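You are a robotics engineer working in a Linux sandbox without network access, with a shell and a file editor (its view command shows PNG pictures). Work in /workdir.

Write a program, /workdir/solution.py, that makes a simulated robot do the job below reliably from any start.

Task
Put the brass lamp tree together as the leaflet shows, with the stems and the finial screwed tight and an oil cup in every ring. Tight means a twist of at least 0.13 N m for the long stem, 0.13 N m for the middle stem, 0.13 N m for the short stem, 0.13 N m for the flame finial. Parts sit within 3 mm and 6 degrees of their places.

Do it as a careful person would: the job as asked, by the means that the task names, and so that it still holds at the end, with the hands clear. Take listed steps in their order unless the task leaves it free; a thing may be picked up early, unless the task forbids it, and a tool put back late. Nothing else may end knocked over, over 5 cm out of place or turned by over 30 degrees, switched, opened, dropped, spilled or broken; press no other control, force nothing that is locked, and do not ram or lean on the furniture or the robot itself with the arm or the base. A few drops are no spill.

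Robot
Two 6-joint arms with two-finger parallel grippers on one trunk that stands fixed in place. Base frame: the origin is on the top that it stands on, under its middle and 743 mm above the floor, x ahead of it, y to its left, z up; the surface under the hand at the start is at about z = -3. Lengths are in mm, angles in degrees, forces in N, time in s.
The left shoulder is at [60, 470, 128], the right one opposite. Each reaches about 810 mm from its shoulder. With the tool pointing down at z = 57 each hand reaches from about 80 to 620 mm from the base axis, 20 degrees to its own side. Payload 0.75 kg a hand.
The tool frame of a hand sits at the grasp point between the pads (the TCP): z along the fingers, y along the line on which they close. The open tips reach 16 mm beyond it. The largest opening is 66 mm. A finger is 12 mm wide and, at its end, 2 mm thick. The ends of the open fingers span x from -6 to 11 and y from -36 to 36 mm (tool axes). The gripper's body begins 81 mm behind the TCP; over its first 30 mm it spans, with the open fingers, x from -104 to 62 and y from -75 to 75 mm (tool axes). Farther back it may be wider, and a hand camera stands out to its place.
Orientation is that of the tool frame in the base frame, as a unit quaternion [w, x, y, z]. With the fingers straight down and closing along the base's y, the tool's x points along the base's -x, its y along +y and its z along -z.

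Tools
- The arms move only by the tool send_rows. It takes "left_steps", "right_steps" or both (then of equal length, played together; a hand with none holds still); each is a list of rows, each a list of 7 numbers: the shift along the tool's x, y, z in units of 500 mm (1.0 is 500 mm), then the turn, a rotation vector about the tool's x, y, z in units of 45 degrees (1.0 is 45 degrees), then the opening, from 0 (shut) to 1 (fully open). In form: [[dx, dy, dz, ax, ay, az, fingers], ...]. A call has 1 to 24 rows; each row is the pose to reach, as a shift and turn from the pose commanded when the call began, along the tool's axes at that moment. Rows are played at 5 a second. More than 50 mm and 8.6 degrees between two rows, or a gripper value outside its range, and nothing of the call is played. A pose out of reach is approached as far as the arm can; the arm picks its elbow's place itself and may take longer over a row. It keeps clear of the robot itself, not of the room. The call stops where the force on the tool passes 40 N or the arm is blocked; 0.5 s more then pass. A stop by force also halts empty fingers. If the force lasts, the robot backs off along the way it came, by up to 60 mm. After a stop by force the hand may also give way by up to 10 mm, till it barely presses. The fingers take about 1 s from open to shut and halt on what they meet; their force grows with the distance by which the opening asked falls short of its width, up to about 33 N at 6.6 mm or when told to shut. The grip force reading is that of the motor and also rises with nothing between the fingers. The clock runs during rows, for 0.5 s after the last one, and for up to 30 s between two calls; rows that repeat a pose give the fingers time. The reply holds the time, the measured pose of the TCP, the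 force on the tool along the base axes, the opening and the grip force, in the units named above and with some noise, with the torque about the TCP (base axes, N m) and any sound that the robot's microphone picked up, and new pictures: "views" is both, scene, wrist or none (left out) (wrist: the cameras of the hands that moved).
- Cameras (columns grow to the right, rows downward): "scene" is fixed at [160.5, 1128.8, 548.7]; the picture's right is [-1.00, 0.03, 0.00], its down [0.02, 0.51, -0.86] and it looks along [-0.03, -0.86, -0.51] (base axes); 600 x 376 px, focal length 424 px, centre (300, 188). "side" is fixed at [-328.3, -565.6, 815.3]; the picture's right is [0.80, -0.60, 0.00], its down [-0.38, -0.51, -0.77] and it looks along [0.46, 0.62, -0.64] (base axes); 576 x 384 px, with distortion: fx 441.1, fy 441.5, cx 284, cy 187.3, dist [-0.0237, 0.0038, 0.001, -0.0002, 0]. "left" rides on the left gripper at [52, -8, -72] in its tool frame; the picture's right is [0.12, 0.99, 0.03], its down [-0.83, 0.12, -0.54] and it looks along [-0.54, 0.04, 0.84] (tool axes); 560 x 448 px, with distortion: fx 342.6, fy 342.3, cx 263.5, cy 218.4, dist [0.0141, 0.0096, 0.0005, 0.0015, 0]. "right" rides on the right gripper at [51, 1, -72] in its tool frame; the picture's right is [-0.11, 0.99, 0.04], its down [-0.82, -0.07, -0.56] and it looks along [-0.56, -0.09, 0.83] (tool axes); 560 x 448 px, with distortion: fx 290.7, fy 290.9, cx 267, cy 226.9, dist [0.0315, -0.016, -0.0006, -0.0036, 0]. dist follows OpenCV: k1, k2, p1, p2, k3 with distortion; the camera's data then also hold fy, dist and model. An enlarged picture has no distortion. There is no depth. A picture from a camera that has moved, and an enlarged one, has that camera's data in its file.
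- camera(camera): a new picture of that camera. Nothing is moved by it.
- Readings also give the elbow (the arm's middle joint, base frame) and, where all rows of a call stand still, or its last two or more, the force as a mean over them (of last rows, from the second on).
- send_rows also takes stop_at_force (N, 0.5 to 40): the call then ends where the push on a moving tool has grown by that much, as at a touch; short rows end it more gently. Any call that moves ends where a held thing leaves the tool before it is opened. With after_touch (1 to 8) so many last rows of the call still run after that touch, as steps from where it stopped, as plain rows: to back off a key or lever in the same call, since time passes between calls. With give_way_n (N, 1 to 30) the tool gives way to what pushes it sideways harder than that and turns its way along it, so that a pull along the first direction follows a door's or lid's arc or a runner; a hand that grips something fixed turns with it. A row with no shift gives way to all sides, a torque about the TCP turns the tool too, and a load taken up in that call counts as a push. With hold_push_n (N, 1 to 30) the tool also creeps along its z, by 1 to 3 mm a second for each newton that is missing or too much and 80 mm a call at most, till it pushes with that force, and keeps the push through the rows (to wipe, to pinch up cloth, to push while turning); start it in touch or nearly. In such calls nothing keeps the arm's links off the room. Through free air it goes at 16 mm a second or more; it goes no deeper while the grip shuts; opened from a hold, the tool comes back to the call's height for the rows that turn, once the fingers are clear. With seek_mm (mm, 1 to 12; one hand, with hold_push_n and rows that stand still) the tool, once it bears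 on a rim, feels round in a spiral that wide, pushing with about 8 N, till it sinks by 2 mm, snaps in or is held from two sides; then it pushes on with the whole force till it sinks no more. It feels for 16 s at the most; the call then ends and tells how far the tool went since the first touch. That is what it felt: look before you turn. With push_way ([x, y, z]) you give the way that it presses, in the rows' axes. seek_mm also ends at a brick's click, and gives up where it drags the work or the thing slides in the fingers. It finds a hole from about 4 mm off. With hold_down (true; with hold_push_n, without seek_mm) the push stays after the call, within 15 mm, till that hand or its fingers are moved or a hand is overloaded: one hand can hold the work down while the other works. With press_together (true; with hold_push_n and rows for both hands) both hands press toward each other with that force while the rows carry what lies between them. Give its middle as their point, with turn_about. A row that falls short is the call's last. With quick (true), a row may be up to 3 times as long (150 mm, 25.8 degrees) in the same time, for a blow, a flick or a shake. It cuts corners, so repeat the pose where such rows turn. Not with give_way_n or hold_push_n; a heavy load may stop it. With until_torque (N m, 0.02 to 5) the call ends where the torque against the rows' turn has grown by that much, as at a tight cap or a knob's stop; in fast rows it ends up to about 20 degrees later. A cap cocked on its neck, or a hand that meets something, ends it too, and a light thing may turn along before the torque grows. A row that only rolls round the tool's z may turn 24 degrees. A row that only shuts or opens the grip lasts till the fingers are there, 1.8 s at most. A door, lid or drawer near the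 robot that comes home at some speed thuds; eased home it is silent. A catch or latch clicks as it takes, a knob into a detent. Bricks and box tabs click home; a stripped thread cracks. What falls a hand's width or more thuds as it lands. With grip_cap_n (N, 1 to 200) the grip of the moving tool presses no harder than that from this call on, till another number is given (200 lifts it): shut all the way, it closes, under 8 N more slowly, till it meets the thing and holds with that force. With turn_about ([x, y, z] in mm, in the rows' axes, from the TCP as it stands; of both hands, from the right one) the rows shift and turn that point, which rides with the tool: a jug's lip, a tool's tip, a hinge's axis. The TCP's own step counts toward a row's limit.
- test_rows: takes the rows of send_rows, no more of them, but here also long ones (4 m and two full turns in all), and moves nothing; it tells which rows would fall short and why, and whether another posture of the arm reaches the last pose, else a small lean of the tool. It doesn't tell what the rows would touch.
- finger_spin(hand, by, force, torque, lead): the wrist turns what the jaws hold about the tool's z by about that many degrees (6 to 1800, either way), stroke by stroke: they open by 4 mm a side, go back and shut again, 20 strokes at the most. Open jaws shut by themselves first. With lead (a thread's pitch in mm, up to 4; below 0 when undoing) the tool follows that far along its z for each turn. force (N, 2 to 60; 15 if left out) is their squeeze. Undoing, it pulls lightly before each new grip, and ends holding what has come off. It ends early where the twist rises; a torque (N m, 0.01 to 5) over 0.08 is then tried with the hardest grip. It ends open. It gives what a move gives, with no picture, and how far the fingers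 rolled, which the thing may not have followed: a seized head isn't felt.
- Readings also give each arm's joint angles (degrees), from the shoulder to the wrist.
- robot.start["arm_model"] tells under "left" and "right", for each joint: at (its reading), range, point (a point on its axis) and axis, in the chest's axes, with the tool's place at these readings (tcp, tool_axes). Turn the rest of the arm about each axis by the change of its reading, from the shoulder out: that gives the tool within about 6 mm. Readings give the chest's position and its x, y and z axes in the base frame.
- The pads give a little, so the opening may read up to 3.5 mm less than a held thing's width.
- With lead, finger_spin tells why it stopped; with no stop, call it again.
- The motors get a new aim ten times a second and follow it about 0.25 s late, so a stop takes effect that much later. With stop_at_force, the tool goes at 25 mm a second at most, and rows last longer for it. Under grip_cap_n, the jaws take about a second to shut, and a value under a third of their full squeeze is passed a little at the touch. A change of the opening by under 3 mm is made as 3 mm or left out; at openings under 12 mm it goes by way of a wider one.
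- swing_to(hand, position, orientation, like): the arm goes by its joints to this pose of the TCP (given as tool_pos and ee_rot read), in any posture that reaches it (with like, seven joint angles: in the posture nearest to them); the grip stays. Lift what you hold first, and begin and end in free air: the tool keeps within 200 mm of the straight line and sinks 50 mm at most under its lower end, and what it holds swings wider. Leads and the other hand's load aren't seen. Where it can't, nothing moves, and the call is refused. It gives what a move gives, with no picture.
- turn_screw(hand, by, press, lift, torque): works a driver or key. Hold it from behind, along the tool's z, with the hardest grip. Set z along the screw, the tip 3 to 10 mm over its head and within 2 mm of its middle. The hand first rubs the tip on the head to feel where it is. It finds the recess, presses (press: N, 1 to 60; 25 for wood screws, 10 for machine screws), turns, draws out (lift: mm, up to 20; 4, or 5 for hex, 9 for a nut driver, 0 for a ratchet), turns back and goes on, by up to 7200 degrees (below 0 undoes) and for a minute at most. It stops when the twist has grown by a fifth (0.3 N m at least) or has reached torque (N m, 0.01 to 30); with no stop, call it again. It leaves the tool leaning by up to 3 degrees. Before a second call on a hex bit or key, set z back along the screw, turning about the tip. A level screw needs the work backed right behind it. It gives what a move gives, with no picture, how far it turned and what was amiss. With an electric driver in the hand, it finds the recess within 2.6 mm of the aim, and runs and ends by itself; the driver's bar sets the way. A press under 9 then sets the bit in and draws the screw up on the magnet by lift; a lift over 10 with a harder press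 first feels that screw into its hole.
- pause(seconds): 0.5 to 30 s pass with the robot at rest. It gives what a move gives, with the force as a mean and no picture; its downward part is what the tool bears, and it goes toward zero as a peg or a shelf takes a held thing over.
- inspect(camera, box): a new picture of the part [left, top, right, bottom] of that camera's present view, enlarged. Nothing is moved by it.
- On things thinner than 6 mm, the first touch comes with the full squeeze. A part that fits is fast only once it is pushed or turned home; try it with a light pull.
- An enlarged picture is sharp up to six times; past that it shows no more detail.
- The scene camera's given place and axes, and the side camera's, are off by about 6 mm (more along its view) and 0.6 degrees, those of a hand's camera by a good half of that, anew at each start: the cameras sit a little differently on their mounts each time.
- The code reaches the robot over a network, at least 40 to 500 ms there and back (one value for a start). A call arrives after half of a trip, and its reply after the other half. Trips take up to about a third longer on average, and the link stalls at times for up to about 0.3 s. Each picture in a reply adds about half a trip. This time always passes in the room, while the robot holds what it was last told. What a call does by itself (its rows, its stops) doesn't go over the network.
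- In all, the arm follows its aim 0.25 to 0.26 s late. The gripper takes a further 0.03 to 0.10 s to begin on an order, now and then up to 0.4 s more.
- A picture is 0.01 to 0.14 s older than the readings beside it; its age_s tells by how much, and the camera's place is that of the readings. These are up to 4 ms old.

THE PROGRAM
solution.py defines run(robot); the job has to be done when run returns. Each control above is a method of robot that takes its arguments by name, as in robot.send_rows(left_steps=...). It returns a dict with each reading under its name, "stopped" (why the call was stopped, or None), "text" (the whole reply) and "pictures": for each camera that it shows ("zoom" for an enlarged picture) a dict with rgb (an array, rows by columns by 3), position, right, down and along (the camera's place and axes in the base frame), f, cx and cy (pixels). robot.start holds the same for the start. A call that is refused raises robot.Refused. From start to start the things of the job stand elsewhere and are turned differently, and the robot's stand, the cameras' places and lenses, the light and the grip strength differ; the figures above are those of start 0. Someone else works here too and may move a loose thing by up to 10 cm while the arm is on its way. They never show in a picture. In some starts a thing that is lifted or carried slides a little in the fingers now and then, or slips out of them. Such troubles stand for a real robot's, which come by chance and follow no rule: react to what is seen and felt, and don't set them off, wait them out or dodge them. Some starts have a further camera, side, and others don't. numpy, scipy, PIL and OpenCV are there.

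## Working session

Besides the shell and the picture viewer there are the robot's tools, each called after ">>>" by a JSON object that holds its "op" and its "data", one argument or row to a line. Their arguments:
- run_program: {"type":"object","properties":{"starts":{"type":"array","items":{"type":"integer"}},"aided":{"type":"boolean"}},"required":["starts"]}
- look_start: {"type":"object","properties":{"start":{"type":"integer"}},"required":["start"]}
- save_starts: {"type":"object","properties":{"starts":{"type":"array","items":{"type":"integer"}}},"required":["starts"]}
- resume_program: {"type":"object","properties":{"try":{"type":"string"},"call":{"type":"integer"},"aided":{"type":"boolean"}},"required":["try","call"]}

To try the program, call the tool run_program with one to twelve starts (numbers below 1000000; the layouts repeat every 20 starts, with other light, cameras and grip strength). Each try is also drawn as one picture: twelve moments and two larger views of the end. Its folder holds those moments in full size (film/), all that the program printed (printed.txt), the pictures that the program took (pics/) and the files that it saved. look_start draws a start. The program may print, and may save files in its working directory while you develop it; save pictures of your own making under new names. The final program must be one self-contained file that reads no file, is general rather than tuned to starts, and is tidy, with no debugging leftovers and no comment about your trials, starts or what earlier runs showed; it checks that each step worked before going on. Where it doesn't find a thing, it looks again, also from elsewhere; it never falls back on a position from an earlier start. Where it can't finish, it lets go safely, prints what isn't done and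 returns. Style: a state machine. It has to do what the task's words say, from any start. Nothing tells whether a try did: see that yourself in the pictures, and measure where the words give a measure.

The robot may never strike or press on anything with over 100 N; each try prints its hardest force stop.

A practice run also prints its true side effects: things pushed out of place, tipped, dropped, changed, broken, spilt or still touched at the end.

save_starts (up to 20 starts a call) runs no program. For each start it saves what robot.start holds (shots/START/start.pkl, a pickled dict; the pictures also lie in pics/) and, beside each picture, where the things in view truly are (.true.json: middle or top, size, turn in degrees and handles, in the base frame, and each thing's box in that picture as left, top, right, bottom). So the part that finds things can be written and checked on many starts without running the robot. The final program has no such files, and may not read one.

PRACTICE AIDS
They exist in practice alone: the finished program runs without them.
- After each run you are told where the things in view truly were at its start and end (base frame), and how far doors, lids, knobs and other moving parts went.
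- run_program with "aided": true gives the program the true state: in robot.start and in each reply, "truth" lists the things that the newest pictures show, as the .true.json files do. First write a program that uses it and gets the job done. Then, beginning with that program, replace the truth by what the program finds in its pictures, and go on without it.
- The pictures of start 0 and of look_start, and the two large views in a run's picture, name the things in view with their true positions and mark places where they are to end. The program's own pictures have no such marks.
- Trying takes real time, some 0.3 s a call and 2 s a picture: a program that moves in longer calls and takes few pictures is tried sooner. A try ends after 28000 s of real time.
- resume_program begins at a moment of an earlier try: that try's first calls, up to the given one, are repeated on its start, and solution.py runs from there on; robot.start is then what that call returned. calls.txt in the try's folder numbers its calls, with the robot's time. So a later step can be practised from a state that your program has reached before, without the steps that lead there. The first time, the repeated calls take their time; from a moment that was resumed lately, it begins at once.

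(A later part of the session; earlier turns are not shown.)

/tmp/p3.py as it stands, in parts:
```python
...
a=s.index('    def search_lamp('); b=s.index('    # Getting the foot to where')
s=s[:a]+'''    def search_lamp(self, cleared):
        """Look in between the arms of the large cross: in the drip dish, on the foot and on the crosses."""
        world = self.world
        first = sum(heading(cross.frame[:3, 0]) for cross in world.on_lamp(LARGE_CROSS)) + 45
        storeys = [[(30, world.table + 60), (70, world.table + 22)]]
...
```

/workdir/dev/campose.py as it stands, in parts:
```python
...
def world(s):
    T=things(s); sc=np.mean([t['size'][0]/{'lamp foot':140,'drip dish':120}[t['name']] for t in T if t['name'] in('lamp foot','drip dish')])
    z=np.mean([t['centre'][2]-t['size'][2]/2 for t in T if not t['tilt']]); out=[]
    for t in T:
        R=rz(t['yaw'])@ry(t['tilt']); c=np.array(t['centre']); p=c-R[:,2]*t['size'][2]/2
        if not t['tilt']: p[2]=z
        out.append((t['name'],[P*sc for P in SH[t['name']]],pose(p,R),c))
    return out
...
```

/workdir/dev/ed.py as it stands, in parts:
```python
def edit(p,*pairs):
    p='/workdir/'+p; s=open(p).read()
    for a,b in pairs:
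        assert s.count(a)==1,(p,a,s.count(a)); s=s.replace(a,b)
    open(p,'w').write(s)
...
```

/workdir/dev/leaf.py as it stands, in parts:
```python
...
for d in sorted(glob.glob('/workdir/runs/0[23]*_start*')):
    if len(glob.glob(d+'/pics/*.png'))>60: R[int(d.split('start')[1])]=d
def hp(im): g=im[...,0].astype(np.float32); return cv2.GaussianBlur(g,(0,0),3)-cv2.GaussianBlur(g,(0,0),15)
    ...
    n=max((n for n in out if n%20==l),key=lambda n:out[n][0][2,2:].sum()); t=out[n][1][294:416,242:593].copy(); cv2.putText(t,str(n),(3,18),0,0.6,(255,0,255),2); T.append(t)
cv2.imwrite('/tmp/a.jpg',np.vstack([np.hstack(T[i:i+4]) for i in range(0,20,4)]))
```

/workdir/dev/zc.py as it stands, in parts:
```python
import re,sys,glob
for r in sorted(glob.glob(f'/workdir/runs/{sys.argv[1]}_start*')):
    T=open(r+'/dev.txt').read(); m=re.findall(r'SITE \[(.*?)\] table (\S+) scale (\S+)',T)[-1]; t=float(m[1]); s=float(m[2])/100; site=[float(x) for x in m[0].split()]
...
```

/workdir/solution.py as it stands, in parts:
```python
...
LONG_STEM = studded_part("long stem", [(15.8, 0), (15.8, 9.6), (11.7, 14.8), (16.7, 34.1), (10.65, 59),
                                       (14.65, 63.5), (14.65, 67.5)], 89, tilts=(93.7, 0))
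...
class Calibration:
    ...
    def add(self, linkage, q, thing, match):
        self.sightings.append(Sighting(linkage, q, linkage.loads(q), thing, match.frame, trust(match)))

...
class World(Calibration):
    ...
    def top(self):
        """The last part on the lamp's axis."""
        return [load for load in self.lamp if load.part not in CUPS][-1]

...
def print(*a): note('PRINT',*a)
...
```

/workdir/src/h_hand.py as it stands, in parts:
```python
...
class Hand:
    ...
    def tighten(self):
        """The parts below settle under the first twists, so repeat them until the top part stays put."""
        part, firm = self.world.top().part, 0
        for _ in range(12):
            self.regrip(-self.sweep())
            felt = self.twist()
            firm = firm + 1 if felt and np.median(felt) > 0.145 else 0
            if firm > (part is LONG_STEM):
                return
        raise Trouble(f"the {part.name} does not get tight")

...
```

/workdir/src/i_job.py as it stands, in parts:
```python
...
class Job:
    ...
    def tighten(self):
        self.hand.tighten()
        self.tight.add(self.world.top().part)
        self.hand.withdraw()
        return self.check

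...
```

```bash
cd /workdir && cat > dev/zz.py <<'EOF'
from ed import edit
edit('src/h_hand.py',
('''        """The parts below settle under the first twists, so repeat them until the top part stays put."""
''','''        """The parts below settle at first, so twist until the top part stays put; gives the torque it took."""
'''),
('''            if firm > (part is LONG_STEM):
                return
''','''            if firm > (part is LONG_STEM):
                return max(felt)
'''))
edit('src/i_job.py',
('''        self.hand.tighten()
        self.tight.add(self.world.top().part)
''','''        part, torque = self.world.top().part, self.hand.tighten()
        self.tight.add(part)
        print(f"The {part.name} is tight at {torque:.2f} N m.")
'''))
EOF
(cd dev && python3 zz.py) && ./build.sh && python3 dev/lint.py; awk 'length>120' solution.py; wc solution.py; grep -nE "open\(|pickle|note\(|truth|import " solution.py; rm -rf src_c10; cp -r src src_c10; cp solution.py final_c10.py; md5sum solution.py
```

```text
undefined top self
undefined top load
  2108  12826 107368 solution.py
12:import collections
13:import contextlib
14:import copy
15:import itertools
17:import cv2
18:import numpy as np
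19:from scipy.sparse.csgraph import dijkstra
20:from scipy.spatial.transform import Rotation
6973143de99f7214e734684bb8961791  solution.py
```

>>> {"op": "run_program", "data": {
  "starts": [1000,1001,1002,1003,1004,1005,1006,1007,1008,1009,1010,1011]
}}

```text
start 1000: the program ran to its end; ended at 2125 s after 1294 calls; force stops 0; side effects: none; picture: runs/040_start1000/film.png
truly, at the start (base frame, mm): lamp foot middle [239.0, 145.0, 35.0], turned -100.0 degrees; drip dish middle [218.0, 295.0, 5.0], turned -81.0 degrees; lamp collar middle [70.0, -115.0, 5.0], turned 73.0 degrees; large lamp cross middle [278.0, 475.0, 3.0], turned -111.0 degrees; large oil cup middle [152.0, 635.0, 11.0], turned 38.0 degrees; large oil cup middle [253.0, -220.0, 11.0], turned -114.0 degrees; large oil cup middle [416.0, 515.0, 11.0], turned -126.0 degrees; large oil cup middle [366.0, -55.0, 11.0], turned -13.0 degrees; small lamp cross middle [238.0, -21.0, 3.0], turned -30.0 degrees; small oil cup middle [377.0, -304.0, 11.0], turned -123.0 degrees; small oil cup middle [427.0, 142.0, 11.0], turned 165.0 degrees; small oil cup middle [372.0, -176.0, 11.0], turned 172.0 degrees; small oil cup middle [315.0, -289.0, 11.0], turned -38.0 degrees; crown dish middle [137.0, -196.0, 3.0], turned 41.0 degrees; long stem middle [460.0, -185.0, 14.0], turned -160.0 degrees; middle stem middle [429.0, 246.0, 12.0], turned 171.0 degrees
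truly, at the end (base frame, mm): lamp foot middle [238.0, 149.0, 35.0], turned -98.0 degrees; drip dish middle [238.0, 149.0, 40.0], turned 113.0 degrees; lamp collar middle [238.0, 149.0, 55.0], turned 62.0 degrees; large lamp cross middle [237.0, 149.0, 134.0], turned 34.0 degrees; large oil cup middle [284.0, 79.0, 145.0], turned 94.0 degrees; large oil cup middle [168.0, 102.0, 145.0], turned -145.0 degrees; large oil cup middle [190.0, 218.0, 145.0], turned -171.0 degrees; large oil cup middle [307.0, 196.0, 145.0], turned 43.0 degrees; small lamp cross middle [237.0, 150.0, 199.0], turned -9.0 degrees; small oil cup middle [246.0, 201.0, 210.0], turned 8.0 degrees; small oil cup middle [289.0, 141.0, 210.0], turned 82.0 degrees; small oil cup middle [186.0, 158.0, 210.0], turned 126.0 degrees; small oil cup middle [229.0, 98.0, 210.0], turned -99.0 degrees; crown dish middle [237.0, 149.0, 250.0], turned 53.0 degrees; long stem middle [238.0, 149.0, 106.0], turned -120.0 degrees; middle stem middle [238.0, 149.0, 177.0], turned 78.0 degrees
The long stem is tight at 0.36 N m.
The middle stem is tight at 0.37 N m.
The short stem is tight at 0.34 N m.
The finial is tight at 0.25 N m.
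The lamp is together.

start 1001: the program ran to its end; ended at 2101 s after 1379 calls; force stops 0; side effects: none; picture: runs/040_start1001/film.png
truly, at the start (base frame, mm): lamp foot middle [259.0, 30.0, 29.0], turned -107.0 degrees; drip dish middle [249.0, 254.0, -1.0], turned -90.0 degrees; lamp collar middle [253.0, -293.0, -1.0], turned 59.0 degrees; large lamp cross middle [256.0, 368.0, -3.0], turned -46.0 degrees; large oil cup middle [438.0, -118.0, 5.0], turned -109.0 degrees; large oil cup middle [373.0, -321.0, 5.0], turned -22.0 degrees; large oil cup middle [311.0, -437.0, 5.0], turned 39.0 degrees; large oil cup middle [396.0, 171.0, 5.0], turned 108.0 degrees; small lamp cross middle [287.0, -148.0, -3.0], turned -43.0 degrees; small oil cup middle [116.0, -203.0, 5.0], turned 59.0 degrees; small oil cup middle [175.0, 603.0, 5.0], turned 162.0 degrees; small oil cup middle [140.0, 89.0, 5.0], turned -102.0 degrees; small oil cup middle [240.0, -378.0, 5.0], turned 26.0 degrees; crown dish middle [451.0, -270.0, -3.0], turned -1.0 degrees; long stem middle [422.0, -5.0, 8.0], turned 75.0 degrees; middle stem middle [446.0, 148.0, 7.0], turned 85.0 degrees
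truly, at the end (base frame, mm): lamp foot middle [236.0, 74.0, 29.0], turned -102.0 degrees; drip dish middle [236.0, 73.0, 33.0], turned -180.0 degrees; lamp collar middle [235.0, 73.0, 48.0], turned 88.0 degrees; large lamp cross middle [235.0, 74.0, 125.0], turned -105.0 degrees; large oil cup middle [257.0, 152.0, 136.0], turned -55.0 degrees; large oil cup middle [214.0, -5.0, 136.0], turned -135.0 degrees; large oil cup middle [314.0, 53.0, 136.0], turned -121.0 degrees; large oil cup middle [157.0, 95.0, 136.0], turned -37.0 degrees; small lamp cross middle [236.0, 74.0, 188.0], turned -62.0 degrees; small oil cup middle [191.0, 50.0, 199.0], turned -91.0 degrees; small oil cup middle [211.0, 119.0, 199.0], turned 84.0 degrees; small oil cup middle [281.0, 98.0, 199.0], turned 146.0 degrees; small oil cup middle [259.0, 29.0, 199.0], turned -28.0 degrees; crown dish middle [235.0, 73.0, 237.0], turned -37.0 degrees; long stem middle [236.0, 74.0, 98.0], turned -135.0 degrees; middle stem middle [236.0, 74.0, 167.0], turned -172.0 degrees
The long stem is tight at 0.29 N m.
The middle stem is tight at 0.33 N m.
The short stem is tight at 0.27 N m.
The finial is tight at 0.29 N m.
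The lamp is together.

start 1002: the program ran to its end; ended at 2384 s after 1587 calls; force stops 0; side effects: none; picture: runs/040_start1002/film.png
truly, at the start (base frame, mm): lamp foot middle [270.0, -15.0, 29.0], turned -80.0 degrees; drip dish middle [254.0, 157.0, -1.0], turned -53.0 degrees; lamp collar middle [436.0, -84.0, -1.0], turned -74.0 degrees; large lamp cross middle [270.0, 276.0, -4.0], turned -44.0 degrees; large oil cup middle [218.0, -459.0, 4.0], turned 73.0 degrees; large oil cup middle [382.0, -195.0, 4.0], turned -178.0 degrees; large oil cup middle [437.0, -414.0, 4.0], turned 18.0 degrees; large oil cup middle [385.0, 34.0, 4.0], turned 50.0 degrees; small lamp cross middle [262.0, -172.0, -4.0], turned -28.0 degrees; small oil cup middle [473.0, -495.0, 4.0], turned -64.0 degrees; small oil cup middle [293.0, -474.0, 4.0], turned -124.0 degrees; small oil cup middle [227.0, 470.0, 4.0], turned 110.0 degrees; small oil cup middle [296.0, 437.0, 4.0], turned -120.0 degrees; crown dish middle [157.0, -321.0, -4.0], turned -17.0 degrees; long stem middle [256.0, -402.0, 7.0], turned -19.0 degrees; middle stem middle [427.0, -257.0, 6.0], turned 16.0 degrees
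truly, at the end (base frame, mm): lamp foot middle [238.0, 95.0, 29.0], turned -67.0 degrees; drip dish middle [238.0, 94.0, 34.0], turned 11.0 degrees; lamp collar middle [238.0, 95.0, 48.0], turned -25.0 degrees; large lamp cross middle [237.0, 95.0, 127.0], turned -89.0 degrees; large oil cup middle [320.0, 97.0, 138.0], turned -44.0 degrees; large oil cup middle [239.0, 12.0, 138.0], turned 85.0 degrees; large oil cup middle [236.0, 179.0, 138.0], turned -141.0 degrees; large oil cup middle [154.0, 94.0, 138.0], turned -53.0 degrees; small lamp cross middle [237.0, 95.0, 192.0], turned -43.0 degrees; small oil cup middle [200.0, 130.0, 203.0], turned 109.0 degrees; small oil cup middle [275.0, 59.0, 203.0], turned -177.0 degrees; small oil cup middle [202.0, 57.0, 203.0], turned -150.0 degrees; small oil cup middle [273.0, 132.0, 203.0], turned 150.0 degrees; crown dish middle [238.0, 95.0, 242.0], turned -28.0 degrees; long stem middle [238.0, 95.0, 99.0], turned 82.0 degrees; middle stem middle [238.0, 95.0, 170.0], turned 172.0 degrees
Trouble: the foot is not where it was
The long stem is tight at 0.43 N m.
The middle stem is tight at 0.38 N m.
The short stem is tight at 0.28 N m.
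The finial is tight at 0.25 N m.
The lamp is together.

start 1003: the program ran to its end; ended at 2282 s after 1568 calls; force stops 0; side effects: none; picture: runs/040_start1003/film.png
truly, at the start (base frame, mm): lamp foot middle [299.0, -88.0, 33.0], turned -94.0 degrees; drip dish middle [291.0, 57.0, 6.0], turned -104.0 degrees; lamp collar middle [307.0, -347.0, 6.0], turned -50.0 degrees; large lamp cross middle [331.0, 244.0, 4.0], turned -53.0 degrees; large oil cup middle [183.0, 80.0, 11.0], turned 16.0 degrees; large oil cup middle [434.0, -139.0, 11.0], turned -152.0 degrees; large oil cup middle [383.0, 85.0, 11.0], turned -72.0 degrees; large oil cup middle [299.0, -249.0, 11.0], turned -77.0 degrees; small lamp cross middle [102.0, -174.0, 4.0], turned 151.0 degrees; small oil cup middle [297.0, -416.0, 11.0], turned -71.0 degrees; small oil cup middle [201.0, -299.0, 11.0], turned -131.0 degrees; small oil cup middle [432.0, -240.0, 11.0], turned 128.0 degrees; small oil cup middle [370.0, -404.0, 11.0], turned -140.0 degrees; crown dish middle [515.0, -457.0, 4.0], turned 115.0 degrees; long stem middle [386.0, -323.0, 13.0], turned 109.0 degrees; middle stem middle [404.0, -23.0, 12.0], turned -59.0 degrees
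truly, at the end (base frame, mm): lamp foot middle [298.0, -91.0, 33.0], turned -96.0 degrees; drip dish middle [298.0, -91.0, 37.0], turned -16.0 degrees; lamp collar middle [298.0, -91.0, 50.0], turned -130.0 degrees; large lamp cross middle [298.0, -91.0, 121.0], turned -90.0 degrees; large oil cup middle [298.0, -16.0, 130.0], turned -152.0 degrees; large oil cup middle [372.0, -90.0, 130.0], turned 89.0 degrees; large oil cup middle [299.0, -165.0, 130.0], turned -34.0 degrees; large oil cup middle [224.0, -91.0, 130.0], turned -111.0 degrees; small lamp cross middle [299.0, -91.0, 178.0], turned 44.0 degrees; small oil cup middle [331.0, -125.0, 188.0], turned 134.0 degrees; small oil cup middle [266.0, -58.0, 188.0], turned -88.0 degrees; small oil cup middle [265.0, -124.0, 188.0], turned 37.0 degrees; small oil cup middle [332.0, -59.0, 188.0], turned 116.0 degrees; crown dish middle [298.0, -91.0, 223.0], turned 161.0 degrees; long stem middle [298.0, -91.0, 96.0], turned 9.0 degrees; middle stem middle [298.0, -91.0, 159.0], turned 122.0 degrees
The long stem is tight at 0.33 N m.
The middle stem is tight at 0.35 N m.
The short stem is tight at 0.33 N m.
Trouble: the finial sits askew in the fingers
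The finial is tight at 0.24 N m.
The lamp is together.

start 1004: the program ran to its end; ended at 2201 s after 1442 calls; force stops 0; side effects: none; picture: runs/040_start1004/film.png
truly, at the start (base frame, mm): lamp foot middle [274.0, 2.0, 25.0], turned -84.0 degrees; drip dish middle [259.0, 175.0, -3.0], turned -106.0 degrees; lamp collar middle [213.0, -385.0, -3.0], turned -111.0 degrees; large lamp cross middle [344.0, 321.0, -5.0], turned -54.0 degrees; large oil cup middle [50.0, -325.0, 2.0], turned -133.0 degrees; large oil cup middle [202.0, 516.0, 2.0], turned -26.0 degrees; large oil cup middle [421.0, 51.0, 2.0], turned 122.0 degrees; large oil cup middle [258.0, -277.0, 2.0], turned 58.0 degrees; small lamp cross middle [275.0, -144.0, -5.0], turned -34.0 degrees; small oil cup middle [33.0, -150.0, 2.0], turned -50.0 degrees; small oil cup middle [400.0, -201.0, 2.0], turned 19.0 degrees; small oil cup middle [403.0, -99.0, 2.0], turned 125.0 degrees; small oil cup middle [434.0, 128.0, 2.0], turned -123.0 degrees; crown dish middle [25.0, -213.0, -5.0], turned 135.0 degrees; long stem middle [443.0, -63.0, 5.0], turned 161.0 degrees; middle stem middle [485.0, -336.0, 4.0], turned 113.0 degrees
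truly, at the end (base frame, mm): lamp foot middle [224.0, 51.0, 25.0], turned -83.0 degrees; drip dish middle [224.0, 50.0, 30.0], turned 85.0 degrees; lamp collar middle [224.0, 50.0, 43.0], turned 164.0 degrees; large lamp cross middle [225.0, 50.0, 118.0], turned -142.0 degrees; large oil cup middle [177.0, 112.0, 128.0], turned 25.0 degrees; large oil cup middle [272.0, -11.0, 128.0], turned -110.0 degrees; large oil cup middle [286.0, 98.0, 128.0], turned 34.0 degrees; large oil cup middle [163.0, 3.0, 128.0], turned 40.0 degrees; small lamp cross middle [224.0, 51.0, 178.0], turned 169.0 degrees; small oil cup middle [272.0, 42.0, 188.0], turned 88.0 degrees; small oil cup middle [215.0, 3.0, 188.0], turned 42.0 degrees; small oil cup middle [176.0, 59.0, 188.0], turned 129.0 degrees; small oil cup middle [233.0, 99.0, 188.0], turned -148.0 degrees; crown dish middle [224.0, 50.0, 225.0], turned -12.0 degrees; long stem middle [224.0, 51.0, 91.0], turned 78.0 degrees; middle stem middle [224.0, 51.0, 158.0], turned 153.0 degrees
The long stem is tight at 0.44 N m.
Trouble: the large cross is not where it was
Trouble: the left arm was stopped: stopped in row 12 (left hand): the held thing left the tool; the commanded pose is now the measured one
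Trouble: the large cup is not where it was
The middle stem is tight at 0.32 N m.
The short stem is tight at 0.31 N m.
The finial is tight at 0.24 N m.
The lamp is together.

start 1005: the program ran to its end; ended at 2314 s after 1519 calls; force stops 0; side effects: none; picture: runs/040_start1005/film.png
truly, at the start (base frame, mm): lamp foot middle [272.0, 103.0, 37.0], turned -103.0 degrees; drip dish middle [252.0, 267.0, 6.0], turned -171.0 degrees; lamp collar middle [365.0, 54.0, 6.0], turned -11.0 degrees; large lamp cross middle [297.0, 447.0, 4.0], turned -12.0 degrees; large oil cup middle [310.0, -243.0, 12.0], turned -4.0 degrees; large oil cup middle [391.0, 652.0, 12.0], turned 80.0 degrees; large oil cup middle [106.0, -307.0, 12.0], turned -3.0 degrees; large oil cup middle [414.0, 214.0, 12.0], turned -10.0 degrees; small lamp cross middle [163.0, -77.0, 4.0], turned -96.0 degrees; small oil cup middle [304.0, -46.0, 12.0], turned 73.0 degrees; small oil cup middle [372.0, -201.0, 12.0], turned 103.0 degrees; small oil cup middle [-36.0, -79.0, 12.0], turned -48.0 degrees; small oil cup middle [105.0, -181.0, 12.0], turned -34.0 degrees; crown dish middle [167.0, -361.0, 4.0], turned -177.0 degrees; long stem middle [387.0, -115.0, 15.0], turned -25.0 degrees; middle stem middle [79.0, 68.0, 13.0], turned -116.0 degrees
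truly, at the end (base frame, mm): lamp foot middle [272.0, 104.0, 36.0], turned -104.0 degrees; drip dish middle [271.0, 104.0, 41.0], turned -145.0 degrees; lamp collar middle [272.0, 104.0, 56.0], turned 30.0 degrees; large lamp cross middle [271.0, 105.0, 136.0], turned -13.0 degrees; large oil cup middle [252.0, 22.0, 147.0], turned 127.0 degrees; large oil cup middle [189.0, 124.0, 147.0], turned 171.0 degrees; large oil cup middle [290.0, 187.0, 147.0], turned 163.0 degrees; large oil cup middle [353.0, 85.0, 147.0], turned -29.0 degrees; small lamp cross middle [272.0, 104.0, 202.0], turned -55.0 degrees; small oil cup middle [228.0, 75.0, 213.0], turned 24.0 degrees; small oil cup middle [302.0, 61.0, 213.0], turned -151.0 degrees; small oil cup middle [242.0, 148.0, 213.0], turned -9.0 degrees; small oil cup middle [315.0, 134.0, 213.0], turned -88.0 degrees; crown dish middle [271.0, 104.0, 253.0], turned -106.0 degrees; long stem middle [272.0, 104.0, 108.0], turned -12.0 degrees; middle stem middle [272.0, 104.0, 180.0], turned 122.0 degrees
The long stem is tight at 0.37 N m.
Trouble: the large cross has swung round in the fingers
Trouble: the right arm was stopped: stopped in row 8 (right hand): the held thing left the tool; the commanded pose is now the measured one
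The middle stem is tight at 0.34 N m.
Trouble: something is in the way of the right hand
The short stem is tight at 0.31 N m.
The finial is tight at 0.23 N m.
The lamp is together.

start 1006: the program ran to its end; ended at 2187 s after 1411 calls; force stops 0; side effects: none; picture: runs/040_start1006/film.png
truly, at the start (base frame, mm): lamp foot middle [291.0, -49.0, 36.0], turned -79.0 degrees; drip dish middle [282.0, 168.0, 5.0], turned -65.0 degrees; lamp collar middle [183.0, 5.0, 5.0], turned 96.0 degrees; large lamp cross middle [281.0, 295.0, 2.0], turned -36.0 degrees; large oil cup middle [465.0, 204.0, 10.0], turned 173.0 degrees; large oil cup middle [377.0, 478.0, 10.0], turned -116.0 degrees; large oil cup middle [456.0, -143.0, 10.0], turned -130.0 degrees; large oil cup middle [189.0, -501.0, 10.0], turned -29.0 degrees; small lamp cross middle [255.0, -225.0, 2.0], turned 105.0 degrees; small oil cup middle [452.0, 21.0, 10.0], turned 137.0 degrees; small oil cup middle [59.0, -323.0, 10.0], turned 22.0 degrees; small oil cup middle [368.0, -373.0, 10.0], turned 124.0 degrees; small oil cup middle [459.0, -231.0, 10.0], turned 30.0 degrees; crown dish middle [321.0, -493.0, 2.0], turned 126.0 degrees; long stem middle [65.0, -210.0, 14.0], turned 54.0 degrees; middle stem middle [421.0, -467.0, 12.0], turned 176.0 degrees
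truly, at the end (base frame, mm): lamp foot middle [248.0, -98.0, 36.0], turned -84.0 degrees; drip dish middle [247.0, -98.0, 41.0], turned -33.0 degrees; lamp collar middle [247.0, -98.0, 56.0], turned 62.0 degrees; large lamp cross middle [247.0, -98.0, 138.0], turned -83.0 degrees; large oil cup middle [236.0, -12.0, 149.0], turned 81.0 degrees; large oil cup middle [257.0, -184.0, 149.0], turned -98.0 degrees; large oil cup middle [161.0, -108.0, 149.0], turned 102.0 degrees; large oil cup middle [333.0, -87.0, 149.0], turned 71.0 degrees; small lamp cross middle [248.0, -98.0, 205.0], turned 144.0 degrees; small oil cup middle [216.0, -141.0, 216.0], turned 114.0 degrees; small oil cup middle [280.0, -55.0, 216.0], turned 127.0 degrees; small oil cup middle [205.0, -66.0, 216.0], turned 32.0 degrees; small oil cup middle [291.0, -130.0, 216.0], turned 15.0 degrees; crown dish middle [247.0, -99.0, 257.0], turned -161.0 degrees; long stem middle [248.0, -98.0, 109.0], turned -31.0 degrees; middle stem middle [248.0, -98.0, 182.0], turned -3.0 degrees
Trouble: the short stem is not where it was
The long stem is tight at 0.35 N m.
Trouble: the large cup has swung round in the fingers
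Trouble: the large cup is not where it was
Trouble: the large cup is not where it was
The middle stem is tight at 0.33 N m.
The short stem is tight at 0.27 N m.
The finial is tight at 0.23 N m.
The lamp is together.

start 1007: the program ran to its end; ended at 3075 s after 1674 calls; force stops 0; side effects: none; picture: runs/040_start1007/film.png
truly, at the start (base frame, mm): lamp foot middle [271.0, 127.0, 34.0], turned -101.0 degrees; drip dish middle [259.0, 296.0, 4.0], turned -128.0 degrees; lamp collar middle [176.0, -192.0, 4.0], turned -150.0 degrees; large lamp cross middle [459.0, 408.0, 2.0], turned -99.0 degrees; large oil cup middle [392.0, -341.0, 10.0], turned -60.0 degrees; large oil cup middle [446.0, 630.0, 10.0], turned -9.0 degrees; large oil cup middle [102.0, -143.0, 10.0], turned 164.0 degrees; large oil cup middle [305.0, -164.0, 10.0], turned 28.0 degrees; small lamp cross middle [228.0, -5.0, 2.0], turned -69.0 degrees; small oil cup middle [423.0, 265.0, 10.0], turned -165.0 degrees; small oil cup middle [20.0, -95.0, 10.0], turned 62.0 degrees; small oil cup middle [219.0, 668.0, 10.0], turned 131.0 degrees; small oil cup middle [34.0, -291.0, 10.0], turned 19.0 degrees; crown dish middle [298.0, -286.0, 2.0], turned -83.0 degrees; long stem middle [359.0, 49.0, 13.0], turned -111.0 degrees; middle stem middle [351.0, -70.0, 12.0], turned 6.0 degrees
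truly, at the end (base frame, mm): lamp foot middle [261.0, 139.0, 34.0], turned -113.0 degrees; drip dish middle [262.0, 139.0, 39.0], turned -139.0 degrees; lamp collar middle [262.0, 138.0, 53.0], turned -84.0 degrees; large lamp cross middle [261.0, 139.0, 132.0], turned 37.0 degrees; large oil cup middle [195.0, 89.0, 143.0], turned -57.0 degrees; large oil cup middle [212.0, 205.0, 143.0], turned -68.0 degrees; large oil cup middle [311.0, 72.0, 143.0], turned -136.0 degrees; large oil cup middle [328.0, 188.0, 143.0], turned -39.0 degrees; small lamp cross middle [262.0, 139.0, 197.0], turned 84.0 degrees; small oil cup middle [210.0, 144.0, 208.0], turned 172.0 degrees; small oil cup middle [268.0, 190.0, 208.0], turned -47.0 degrees; small oil cup middle [314.0, 133.0, 208.0], turned -153.0 degrees; small oil cup middle [256.0, 87.0, 208.0], turned -112.0 degrees; crown dish middle [262.0, 138.0, 247.0], turned -72.0 degrees; long stem middle [261.0, 139.0, 104.0], turned 155.0 degrees; middle stem middle [261.0, 139.0, 175.0], turned 148.0 degrees
The long stem is tight at 0.37 N m.
Trouble: the middle stem is not where it was
The middle stem is tight at 0.43 N m.
The short stem is tight at 0.28 N m.
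Trouble: the finial is not on its stud
The finial is tight at 0.30 N m.
The lamp is together.

start 1008: the program ran to its end; ended at 2258 s after 1552 calls; force stops 0; side effects: none; picture: runs/040_start1008/film.png
truly, at the start (base frame, mm): lamp foot middle [255.0, 42.0, 34.0], turned -101.0 degrees; drip dish middle [298.0, 178.0, 5.0], turned -102.0 degrees; lamp collar middle [168.0, -323.0, 5.0], turned 112.0 degrees; large lamp cross middle [255.0, 378.0, 3.0], turned -38.0 degrees; large oil cup middle [310.0, -242.0, 11.0], turned -26.0 degrees; large oil cup middle [251.0, -463.0, 11.0], turned 44.0 degrees; large oil cup middle [411.0, 130.0, 11.0], turned -54.0 degrees; large oil cup middle [396.0, -320.0, 11.0], turned 3.0 degrees; small lamp cross middle [212.0, -134.0, 3.0], turned -48.0 degrees; small oil cup middle [458.0, 0.0, 11.0], turned 45.0 degrees; small oil cup middle [32.0, 125.0, 11.0], turned -166.0 degrees; small oil cup middle [349.0, -195.0, 11.0], turned -140.0 degrees; small oil cup middle [358.0, -276.0, 11.0], turned -91.0 degrees; crown dish middle [299.0, -343.0, 3.0], turned 63.0 degrees; long stem middle [104.0, 120.0, 13.0], turned -142.0 degrees; middle stem middle [327.0, -47.0, 12.0], turned -100.0 degrees
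truly, at the end (base frame, mm): lamp foot middle [236.0, 65.0, 34.0], turned -102.0 degrees; drip dish middle [236.0, 64.0, 39.0], turned 99.0 degrees; lamp collar middle [237.0, 64.0, 53.0], turned -84.0 degrees; large lamp cross middle [236.0, 65.0, 129.0], turned 104.0 degrees; large oil cup middle [158.0, 46.0, 140.0], turned -90.0 degrees; large oil cup middle [314.0, 84.0, 140.0], turned -81.0 degrees; large oil cup middle [217.0, 143.0, 140.0], turned -71.0 degrees; large oil cup middle [255.0, -13.0, 140.0], turned -15.0 degrees; small lamp cross middle [236.0, 65.0, 191.0], turned 59.0 degrees; small oil cup middle [279.0, 40.0, 202.0], turned 87.0 degrees; small oil cup middle [193.0, 91.0, 202.0], turned 143.0 degrees; small oil cup middle [211.0, 22.0, 202.0], turned -130.0 degrees; small oil cup middle [262.0, 108.0, 202.0], turned 78.0 degrees; crown dish middle [236.0, 65.0, 240.0], turned -39.0 degrees; long stem middle [236.0, 65.0, 102.0], turned 48.0 degrees; middle stem middle [236.0, 65.0, 170.0], turned 123.0 degrees
The long stem is tight at 0.53 N m.
The middle stem is tight at 0.33 N m.
The short stem is tight at 0.30 N m.
The finial is tight at 0.30 N m.
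The lamp is together.

start 1009: the program ran to its end; ended at 2281 s after 1535 calls; force stops 0; side effects: none; picture: runs/040_start1009/film.png
truly, at the start (base frame, mm): lamp foot middle [309.0, -175.0, 36.0], turned -103.0 degrees; drip dish middle [113.0, -295.0, 6.0], turned -100.0 degrees; lamp collar middle [303.0, -539.0, 6.0], turned -26.0 degrees; large lamp cross middle [270.0, 149.0, 4.0], turned -49.0 degrees; large oil cup middle [548.0, -449.0, 11.0], turned -104.0 degrees; large oil cup middle [497.0, -374.0, 11.0], turned -130.0 degrees; large oil cup middle [449.0, -139.0, 11.0], turned 74.0 degrees; large oil cup middle [203.0, -617.0, 11.0], turned -20.0 degrees; small lamp cross middle [411.0, -7.0, 4.0], turned 138.0 degrees; small oil cup middle [307.0, -345.0, 11.0], turned 61.0 degrees; small oil cup middle [340.0, -289.0, 11.0], turned -28.0 degrees; small oil cup middle [324.0, -632.0, 11.0], turned 69.0 degrees; small oil cup middle [171.0, -127.0, 11.0], turned 127.0 degrees; crown dish middle [407.0, -416.0, 4.0], turned 99.0 degrees; long stem middle [498.0, -211.0, 14.0], turned 74.0 degrees; middle stem middle [407.0, -615.0, 13.0], turned -129.0 degrees
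truly, at the end (base frame, mm): lamp foot middle [272.0, -112.0, 36.0], turned -103.0 degrees; drip dish middle [272.0, -112.0, 41.0], turned -32.0 degrees; lamp collar middle [273.0, -112.0, 55.0], turned 80.0 degrees; large lamp cross middle [272.0, -112.0, 135.0], turned -1.0 degrees; large oil cup middle [270.0, -196.0, 146.0], turned 57.0 degrees; large oil cup middle [189.0, -110.0, 146.0], turned 114.0 degrees; large oil cup middle [356.0, -114.0, 146.0], turned 111.0 degrees; large oil cup middle [274.0, -29.0, 146.0], turned -122.0 degrees; small lamp cross middle [273.0, -112.0, 199.0], turned -136.0 degrees; small oil cup middle [237.0, -75.0, 210.0], turned -65.0 degrees; small oil cup middle [310.0, -150.0, 210.0], turned -81.0 degrees; small oil cup middle [236.0, -148.0, 210.0], turned -26.0 degrees; small oil cup middle [310.0, -75.0, 210.0], turned 141.0 degrees; crown dish middle [272.0, -112.0, 249.0], turned 119.0 degrees; long stem middle [272.0, -112.0, 106.0], turned -118.0 degrees; middle stem middle [272.0, -112.0, 177.0], turned 36.0 degrees
Trouble: the lamp is not where it was
Trouble: the collar is not seated
Trouble: the right arm was stopped: stopped in row 8 (right hand): the held thing left the tool; the commanded pose is now the measured one
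The long stem is tight at 0.69 N m.
Trouble: the right arm was stopped: stopped in row 17 (right hand): the held thing left the tool; the commanded pose is now the measured one
The middle stem is tight at 0.40 N m.
Trouble: the right arm was stopped: stopped in row 8 (right hand): the held thing left the tool; the commanded pose is now the measured one
The short stem is tight at 0.34 N m.
The finial is tight at 0.26 N m.
The lamp is together.

start 1010: the program ran to its end; ended at 2132 s after 1344 calls; force stops 0; side effects: none; picture: runs/040_start1010/film.png
truly, at the start (base frame, mm): lamp foot middle [319.0, -121.0, 28.0], turned -71.0 degrees; drip dish middle [306.0, 46.0, -2.0], turned -84.0 degrees; lamp collar middle [394.0, -218.0, -2.0], turned 142.0 degrees; large lamp cross middle [285.0, 222.0, -4.0], turned -24.0 degrees; large oil cup middle [78.0, 251.0, 3.0], turned 90.0 degrees; large oil cup middle [220.0, -451.0, 3.0], turned 108.0 degrees; large oil cup middle [424.0, -380.0, 3.0], turned 131.0 degrees; large oil cup middle [461.0, -56.0, 3.0], turned -70.0 degrees; small lamp cross middle [275.0, -271.0, -4.0], turned -6.0 degrees; small oil cup middle [583.0, -375.0, 3.0], turned -63.0 degrees; small oil cup middle [466.0, -229.0, 3.0], turned 23.0 degrees; small oil cup middle [442.0, 446.0, 3.0], turned 56.0 degrees; small oil cup middle [180.0, -142.0, 3.0], turned -37.0 degrees; crown dish middle [215.0, -549.0, -4.0], turned 152.0 degrees; long stem middle [165.0, -19.0, 6.0], turned -28.0 degrees; middle stem middle [459.0, -322.0, 5.0], turned -8.0 degrees
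truly, at the end (base frame, mm): lamp foot middle [316.0, -121.0, 28.0], turned -71.0 degrees; drip dish middle [316.0, -121.0, 32.0], turned -159.0 degrees; lamp collar middle [316.0, -121.0, 47.0], turned -137.0 degrees; large lamp cross middle [316.0, -121.0, 125.0], turned -80.0 degrees; large oil cup middle [397.0, -107.0, 136.0], turned -151.0 degrees; large oil cup middle [302.0, -40.0, 136.0], turned 3.0 degrees; large oil cup middle [330.0, -202.0, 136.0], turned -174.0 degrees; large oil cup middle [235.0, -135.0, 136.0], turned 41.0 degrees; small lamp cross middle [316.0, -121.0, 190.0], turned -34.0 degrees; small oil cup middle [273.0, -93.0, 200.0], turned 143.0 degrees; small oil cup middle [359.0, -150.0, 200.0], turned 80.0 degrees; small oil cup middle [287.0, -164.0, 200.0], turned -50.0 degrees; small oil cup middle [345.0, -79.0, 200.0], turned 92.0 degrees; crown dish middle [316.0, -121.0, 239.0], turned 125.0 degrees; long stem middle [316.0, -121.0, 98.0], turned -30.0 degrees; middle stem middle [316.0, -121.0, 168.0], turned 116.0 degrees
Trouble: the right arm was stopped: stopped in row 7 (right hand): the held thing left the tool; the commanded pose is now the measured one
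The long stem is tight at 0.33 N m.
The middle stem is tight at 0.34 N m.
Trouble: the right arm was stopped: stopped in row 6 (right hand): the held thing left the tool; the commanded pose is now the measured one
The short stem is tight at 0.25 N m.
The finial is tight at 0.26 N m.
The lamp is together.

start 1011: the program ran to its end; ended at 2275 s after 1469 calls; force stops 0; side effects: none; picture: runs/040_start1011/film.png
truly, at the start (base frame, mm): lamp foot middle [282.0, 144.0, 30.0], turned -91.0 degrees; drip dish middle [286.0, 300.0, 3.0], turned -107.0 degrees; lamp collar middle [441.0, 69.0, 3.0], turned -12.0 degrees; large lamp cross middle [335.0, 484.0, 1.0], turned 161.0 degrees; large oil cup middle [466.0, -179.0, 8.0], turned -150.0 degrees; large oil cup middle [446.0, 631.0, 8.0], turned 151.0 degrees; large oil cup middle [128.0, 30.0, 8.0], turned -69.0 degrees; large oil cup middle [252.0, -286.0, 8.0], turned -75.0 degrees; small lamp cross middle [286.0, -61.0, 1.0], turned -87.0 degrees; small oil cup middle [192.0, 534.0, 8.0], turned 159.0 degrees; small oil cup middle [329.0, -155.0, 8.0], turned 165.0 degrees; small oil cup middle [442.0, -9.0, 8.0], turned 167.0 degrees; small oil cup middle [99.0, -43.0, 8.0], turned 15.0 degrees; crown dish middle [374.0, -283.0, 1.0], turned 22.0 degrees; long stem middle [318.0, -362.0, 11.0], turned 114.0 degrees; middle stem middle [68.0, -277.0, 10.0], turned -22.0 degrees
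truly, at the end (base frame, mm): lamp foot middle [280.0, 148.0, 30.0], turned -91.0 degrees; drip dish middle [281.0, 147.0, 35.0], turned 168.0 degrees; lamp collar middle [280.0, 148.0, 48.0], turned 75.0 degrees; large lamp cross middle [280.0, 148.0, 119.0], turned -40.0 degrees; large oil cup middle [232.0, 91.0, 129.0], turned -159.0 degrees; large oil cup middle [338.0, 100.0, 129.0], turned -97.0 degrees; large oil cup middle [223.0, 196.0, 129.0], turned -5.0 degrees; large oil cup middle [329.0, 206.0, 129.0], turned -179.0 degrees; small lamp cross middle [280.0, 148.0, 178.0], turned 95.0 degrees; small oil cup middle [327.0, 152.0, 188.0], turned -48.0 degrees; small oil cup middle [284.0, 101.0, 188.0], turned 89.0 degrees; small oil cup middle [276.0, 195.0, 188.0], turned -92.0 degrees; small oil cup middle [233.0, 144.0, 188.0], turned 85.0 degrees; crown dish middle [281.0, 148.0, 223.0], turned 72.0 degrees; long stem middle [280.0, 148.0, 94.0], turned -113.0 degrees; middle stem middle [280.0, 148.0, 158.0], turned 5.0 degrees
The long stem is tight at 0.32 N m.
The middle stem is tight at 0.28 N m.
The short stem is tight at 0.27 N m.
Trouble: the finial is not where it was
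The finial is tight at 0.28 N m.
The lamp is together.
```

```bash
cd /workdir; ls runs/040_start1000 runs/040_start1000/film; ls runs/040_start1000/pics | sort -n | tail -24 | tr '\n' ' '; tail -16 runs/040_start1000/calls.txt | cut -c1-150
```

```text
runs/040_start1000:
calls.txt
film
film.png
pics
printed.txt
solution.py

runs/040_start1000/film:
00_0s.png
01_48s.png
02_125s.png
03_202s.png
04_319s.png
05_485s.png
06_741s.png
07_916s.png
08_1128s.png
09_1391s.png
10_1897s.png
11_2125s.png
1343_zoom.json 1343_zoom.png 1354_zoom.json 1354_zoom.png 1356_left.json 1356_left.png 1357_zoom.json 1357_zoom.png 1358_zoom.json 1358_zoom.png 1359_zoom.json 1359_zoom.png 1360_zoom.json 1360_zoom.png 1361_zoom.json 1361_zoom.png 1362_zoom.json 1362_zoom.png 1363_zoom.json 1363_zoom.png 1364_zoom.json 1364_zoom.png 1365_zoom.json 1365_zoom.png 1279 2109.8 s send_rows
1280 2112.2 s send_rows
1281 2113.9 s send_rows
1282 2114.2 s inspect
1283 2116.7 s send_rows
1284 2117.0 s camera
1285 2117.4 s inspect
1286 2117.8 s inspect
1287 2118.2 s inspect
1288 2118.6 s inspect
1289 2119.1 s inspect
1290 2119.5 s inspect
1291 2119.9 s inspect
1292 2120.3 s inspect
1293 2120.7 s inspect
1294 2124.9 s send_rows
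```

View /workdir/runs/040_start1007/film.png

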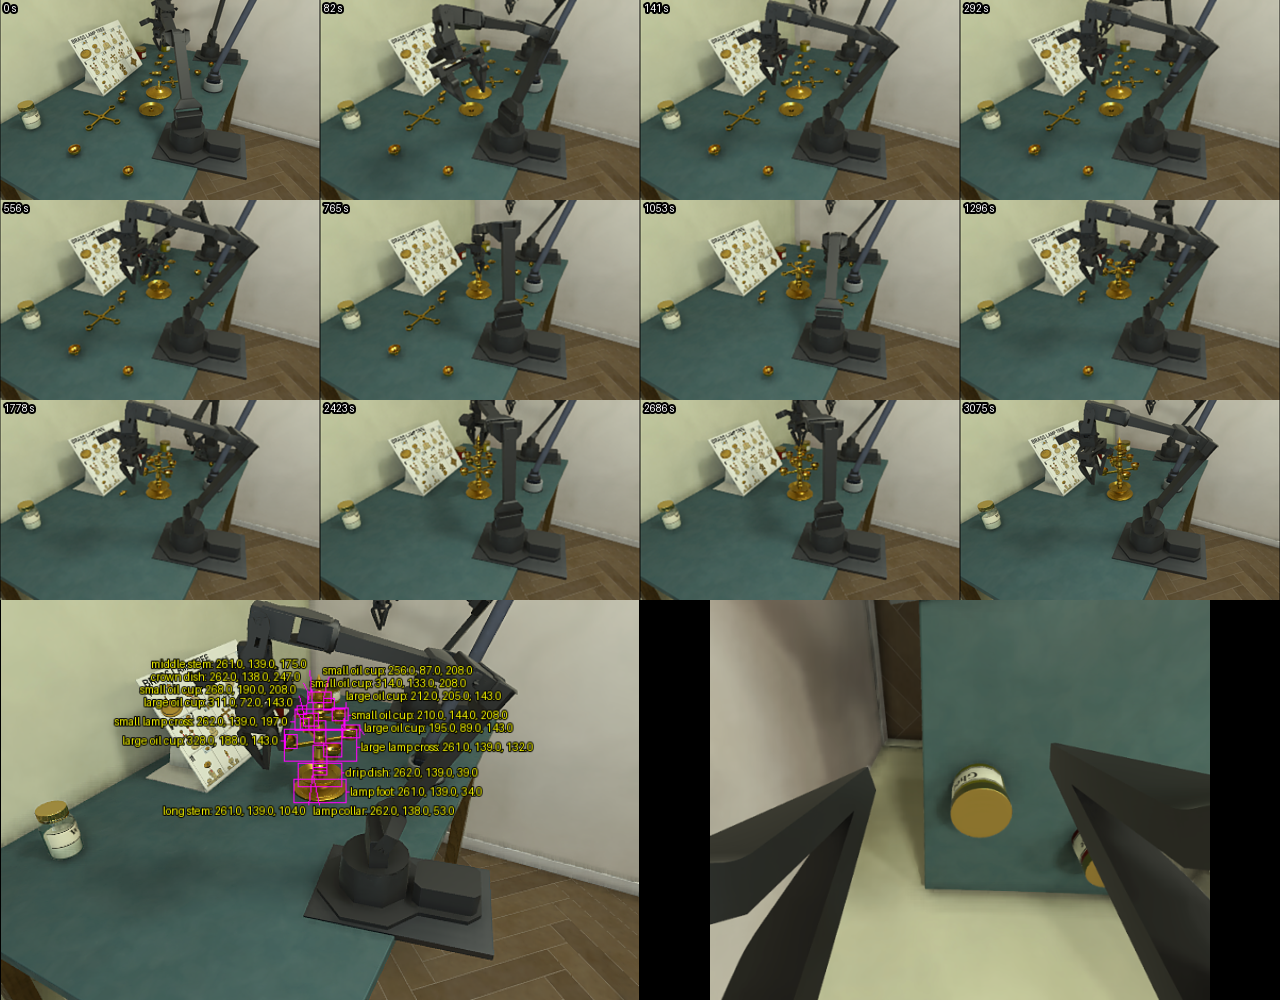

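```bash
cd /workdir && cat > dev/fin.py <<'EOF'
import sys,glob,os,cv2,numpy as np
T=[]
for d in sorted(glob.glob(f'/workdir/runs/{sys.argv[1]}_start*')):
    P=sorted(glob.glob(d+'/pics/*.png'),key=lambda f:int(os.path.basename(f).split('_')[0]))
    k=max(i for i,f in enumerate(P) if 'zoom' not in f)
    while k>10 and 'zoom' not in P[k-10]: k-=10
    im=cv2.imread(P[k-1]); s=300/max(im.shape[:2]); im=cv2.resize(im,None,fx=s,fy=s,interpolation=cv2.INTER_AREA)
    t=np.zeros((250,300,3),np.uint8); im=im[:250]; t[:im.shape[0],:im.shape[1]]=im
    cv2.putText(t,d.split('start')[1],(4,18),0,0.6,(255,255,255),2); T.append(t)
while len(T)%4: T.append(T[0]*0)
cv2.imwrite('/tmp/a.jpg',np.vstack([np.hstack(T[i:i+4]) for i in range(0,len(T),4)]))
EOF
python3 dev/fin.py 040
```

```text
(no output)
```

View /tmp/a.jpg

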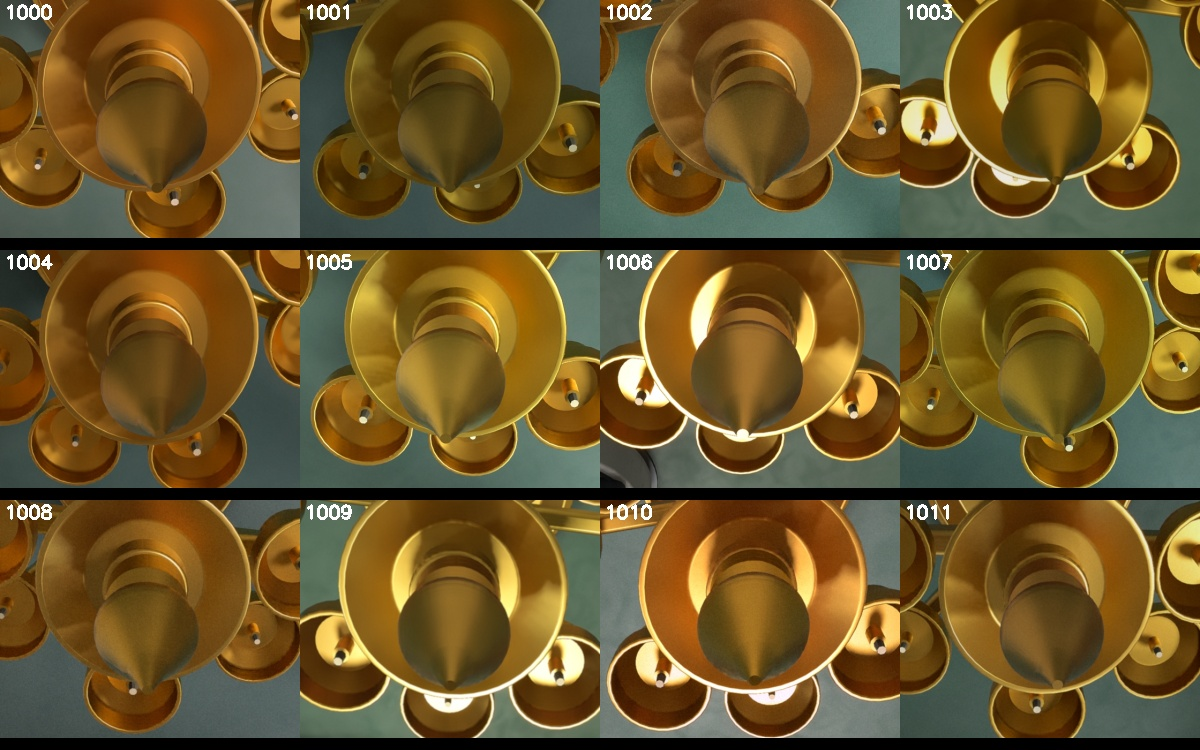

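```bash
cd /workdir && md5sum solution.py final_c10.py && wc -l solution.py && grep -nE "open\(|pickle|truth|imwrite|\.save\(|json" solution.py | head; sed -n 1,40p solution.py; cat sum.sh
```

```text
6973143de99f7214e734684bb8961791  solution.py
6973143de99f7214e734684bb8961791  final_c10.py
2108 solution.py
"""Puts the brass lamp tree together.

The hand cameras find the parts by fitting their outlines, and the same sightings calibrate the arms.
The job is a state machine (see Job):

    survey -> search -> choose_site (-> clear_way -> drag) -> choose -> finish
    choose -> pick -> put_down -> choose              a part is stood up, moved aside or passed on
    choose -> pick -> put_on (-> tighten) -> check    the leaflet's next step
    check -> choose, or inspect (-> stagger, loosen) -> search -> choose
    any state -> recover -> inspect or search         a step has not worked out
"""
import collections
import contextlib
import copy
import itertools

import cv2
import numpy as np
from scipy.sparse.csgraph import dijkstra
from scipy.spatial.transform import Rotation

# --------------------------------------------------------------------------------------
# Geometry: poses are 4 x 4 matrices, lengths in mm, angles in degrees
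# --------------------------------------------------------------------------------------

UP = np.array([0.0, 0.0, 1.0])
norm = np.linalg.norm


def rot(vector):
    """Rotation matrix of a rotation vector."""
    return cv2.Rodrigues(np.radians(np.asarray(vector, float)))[0]


def rotvec(matrix):
    return Rotation.from_matrix(matrix[:3, :3]).as_rotvec(degrees=True)


def rx(angle):
    return rot([angle, 0, 0])
#!/bin/sh
# usage: sum.sh NNN [max lines per start]
for d in /workdir/runs/$1_start*; do echo "== $(basename $d): $(grep 'CHECKPOINT' $d/dev.txt | tail -1 | cut -d' ' -f4-) $(grep 'END real' $d/dev.txt)"; grep -E "PRINT|SLID|CRASH|Error|REFUSED" $d/dev.txt | cut -c1-150 | head -${2:-6}; done
```

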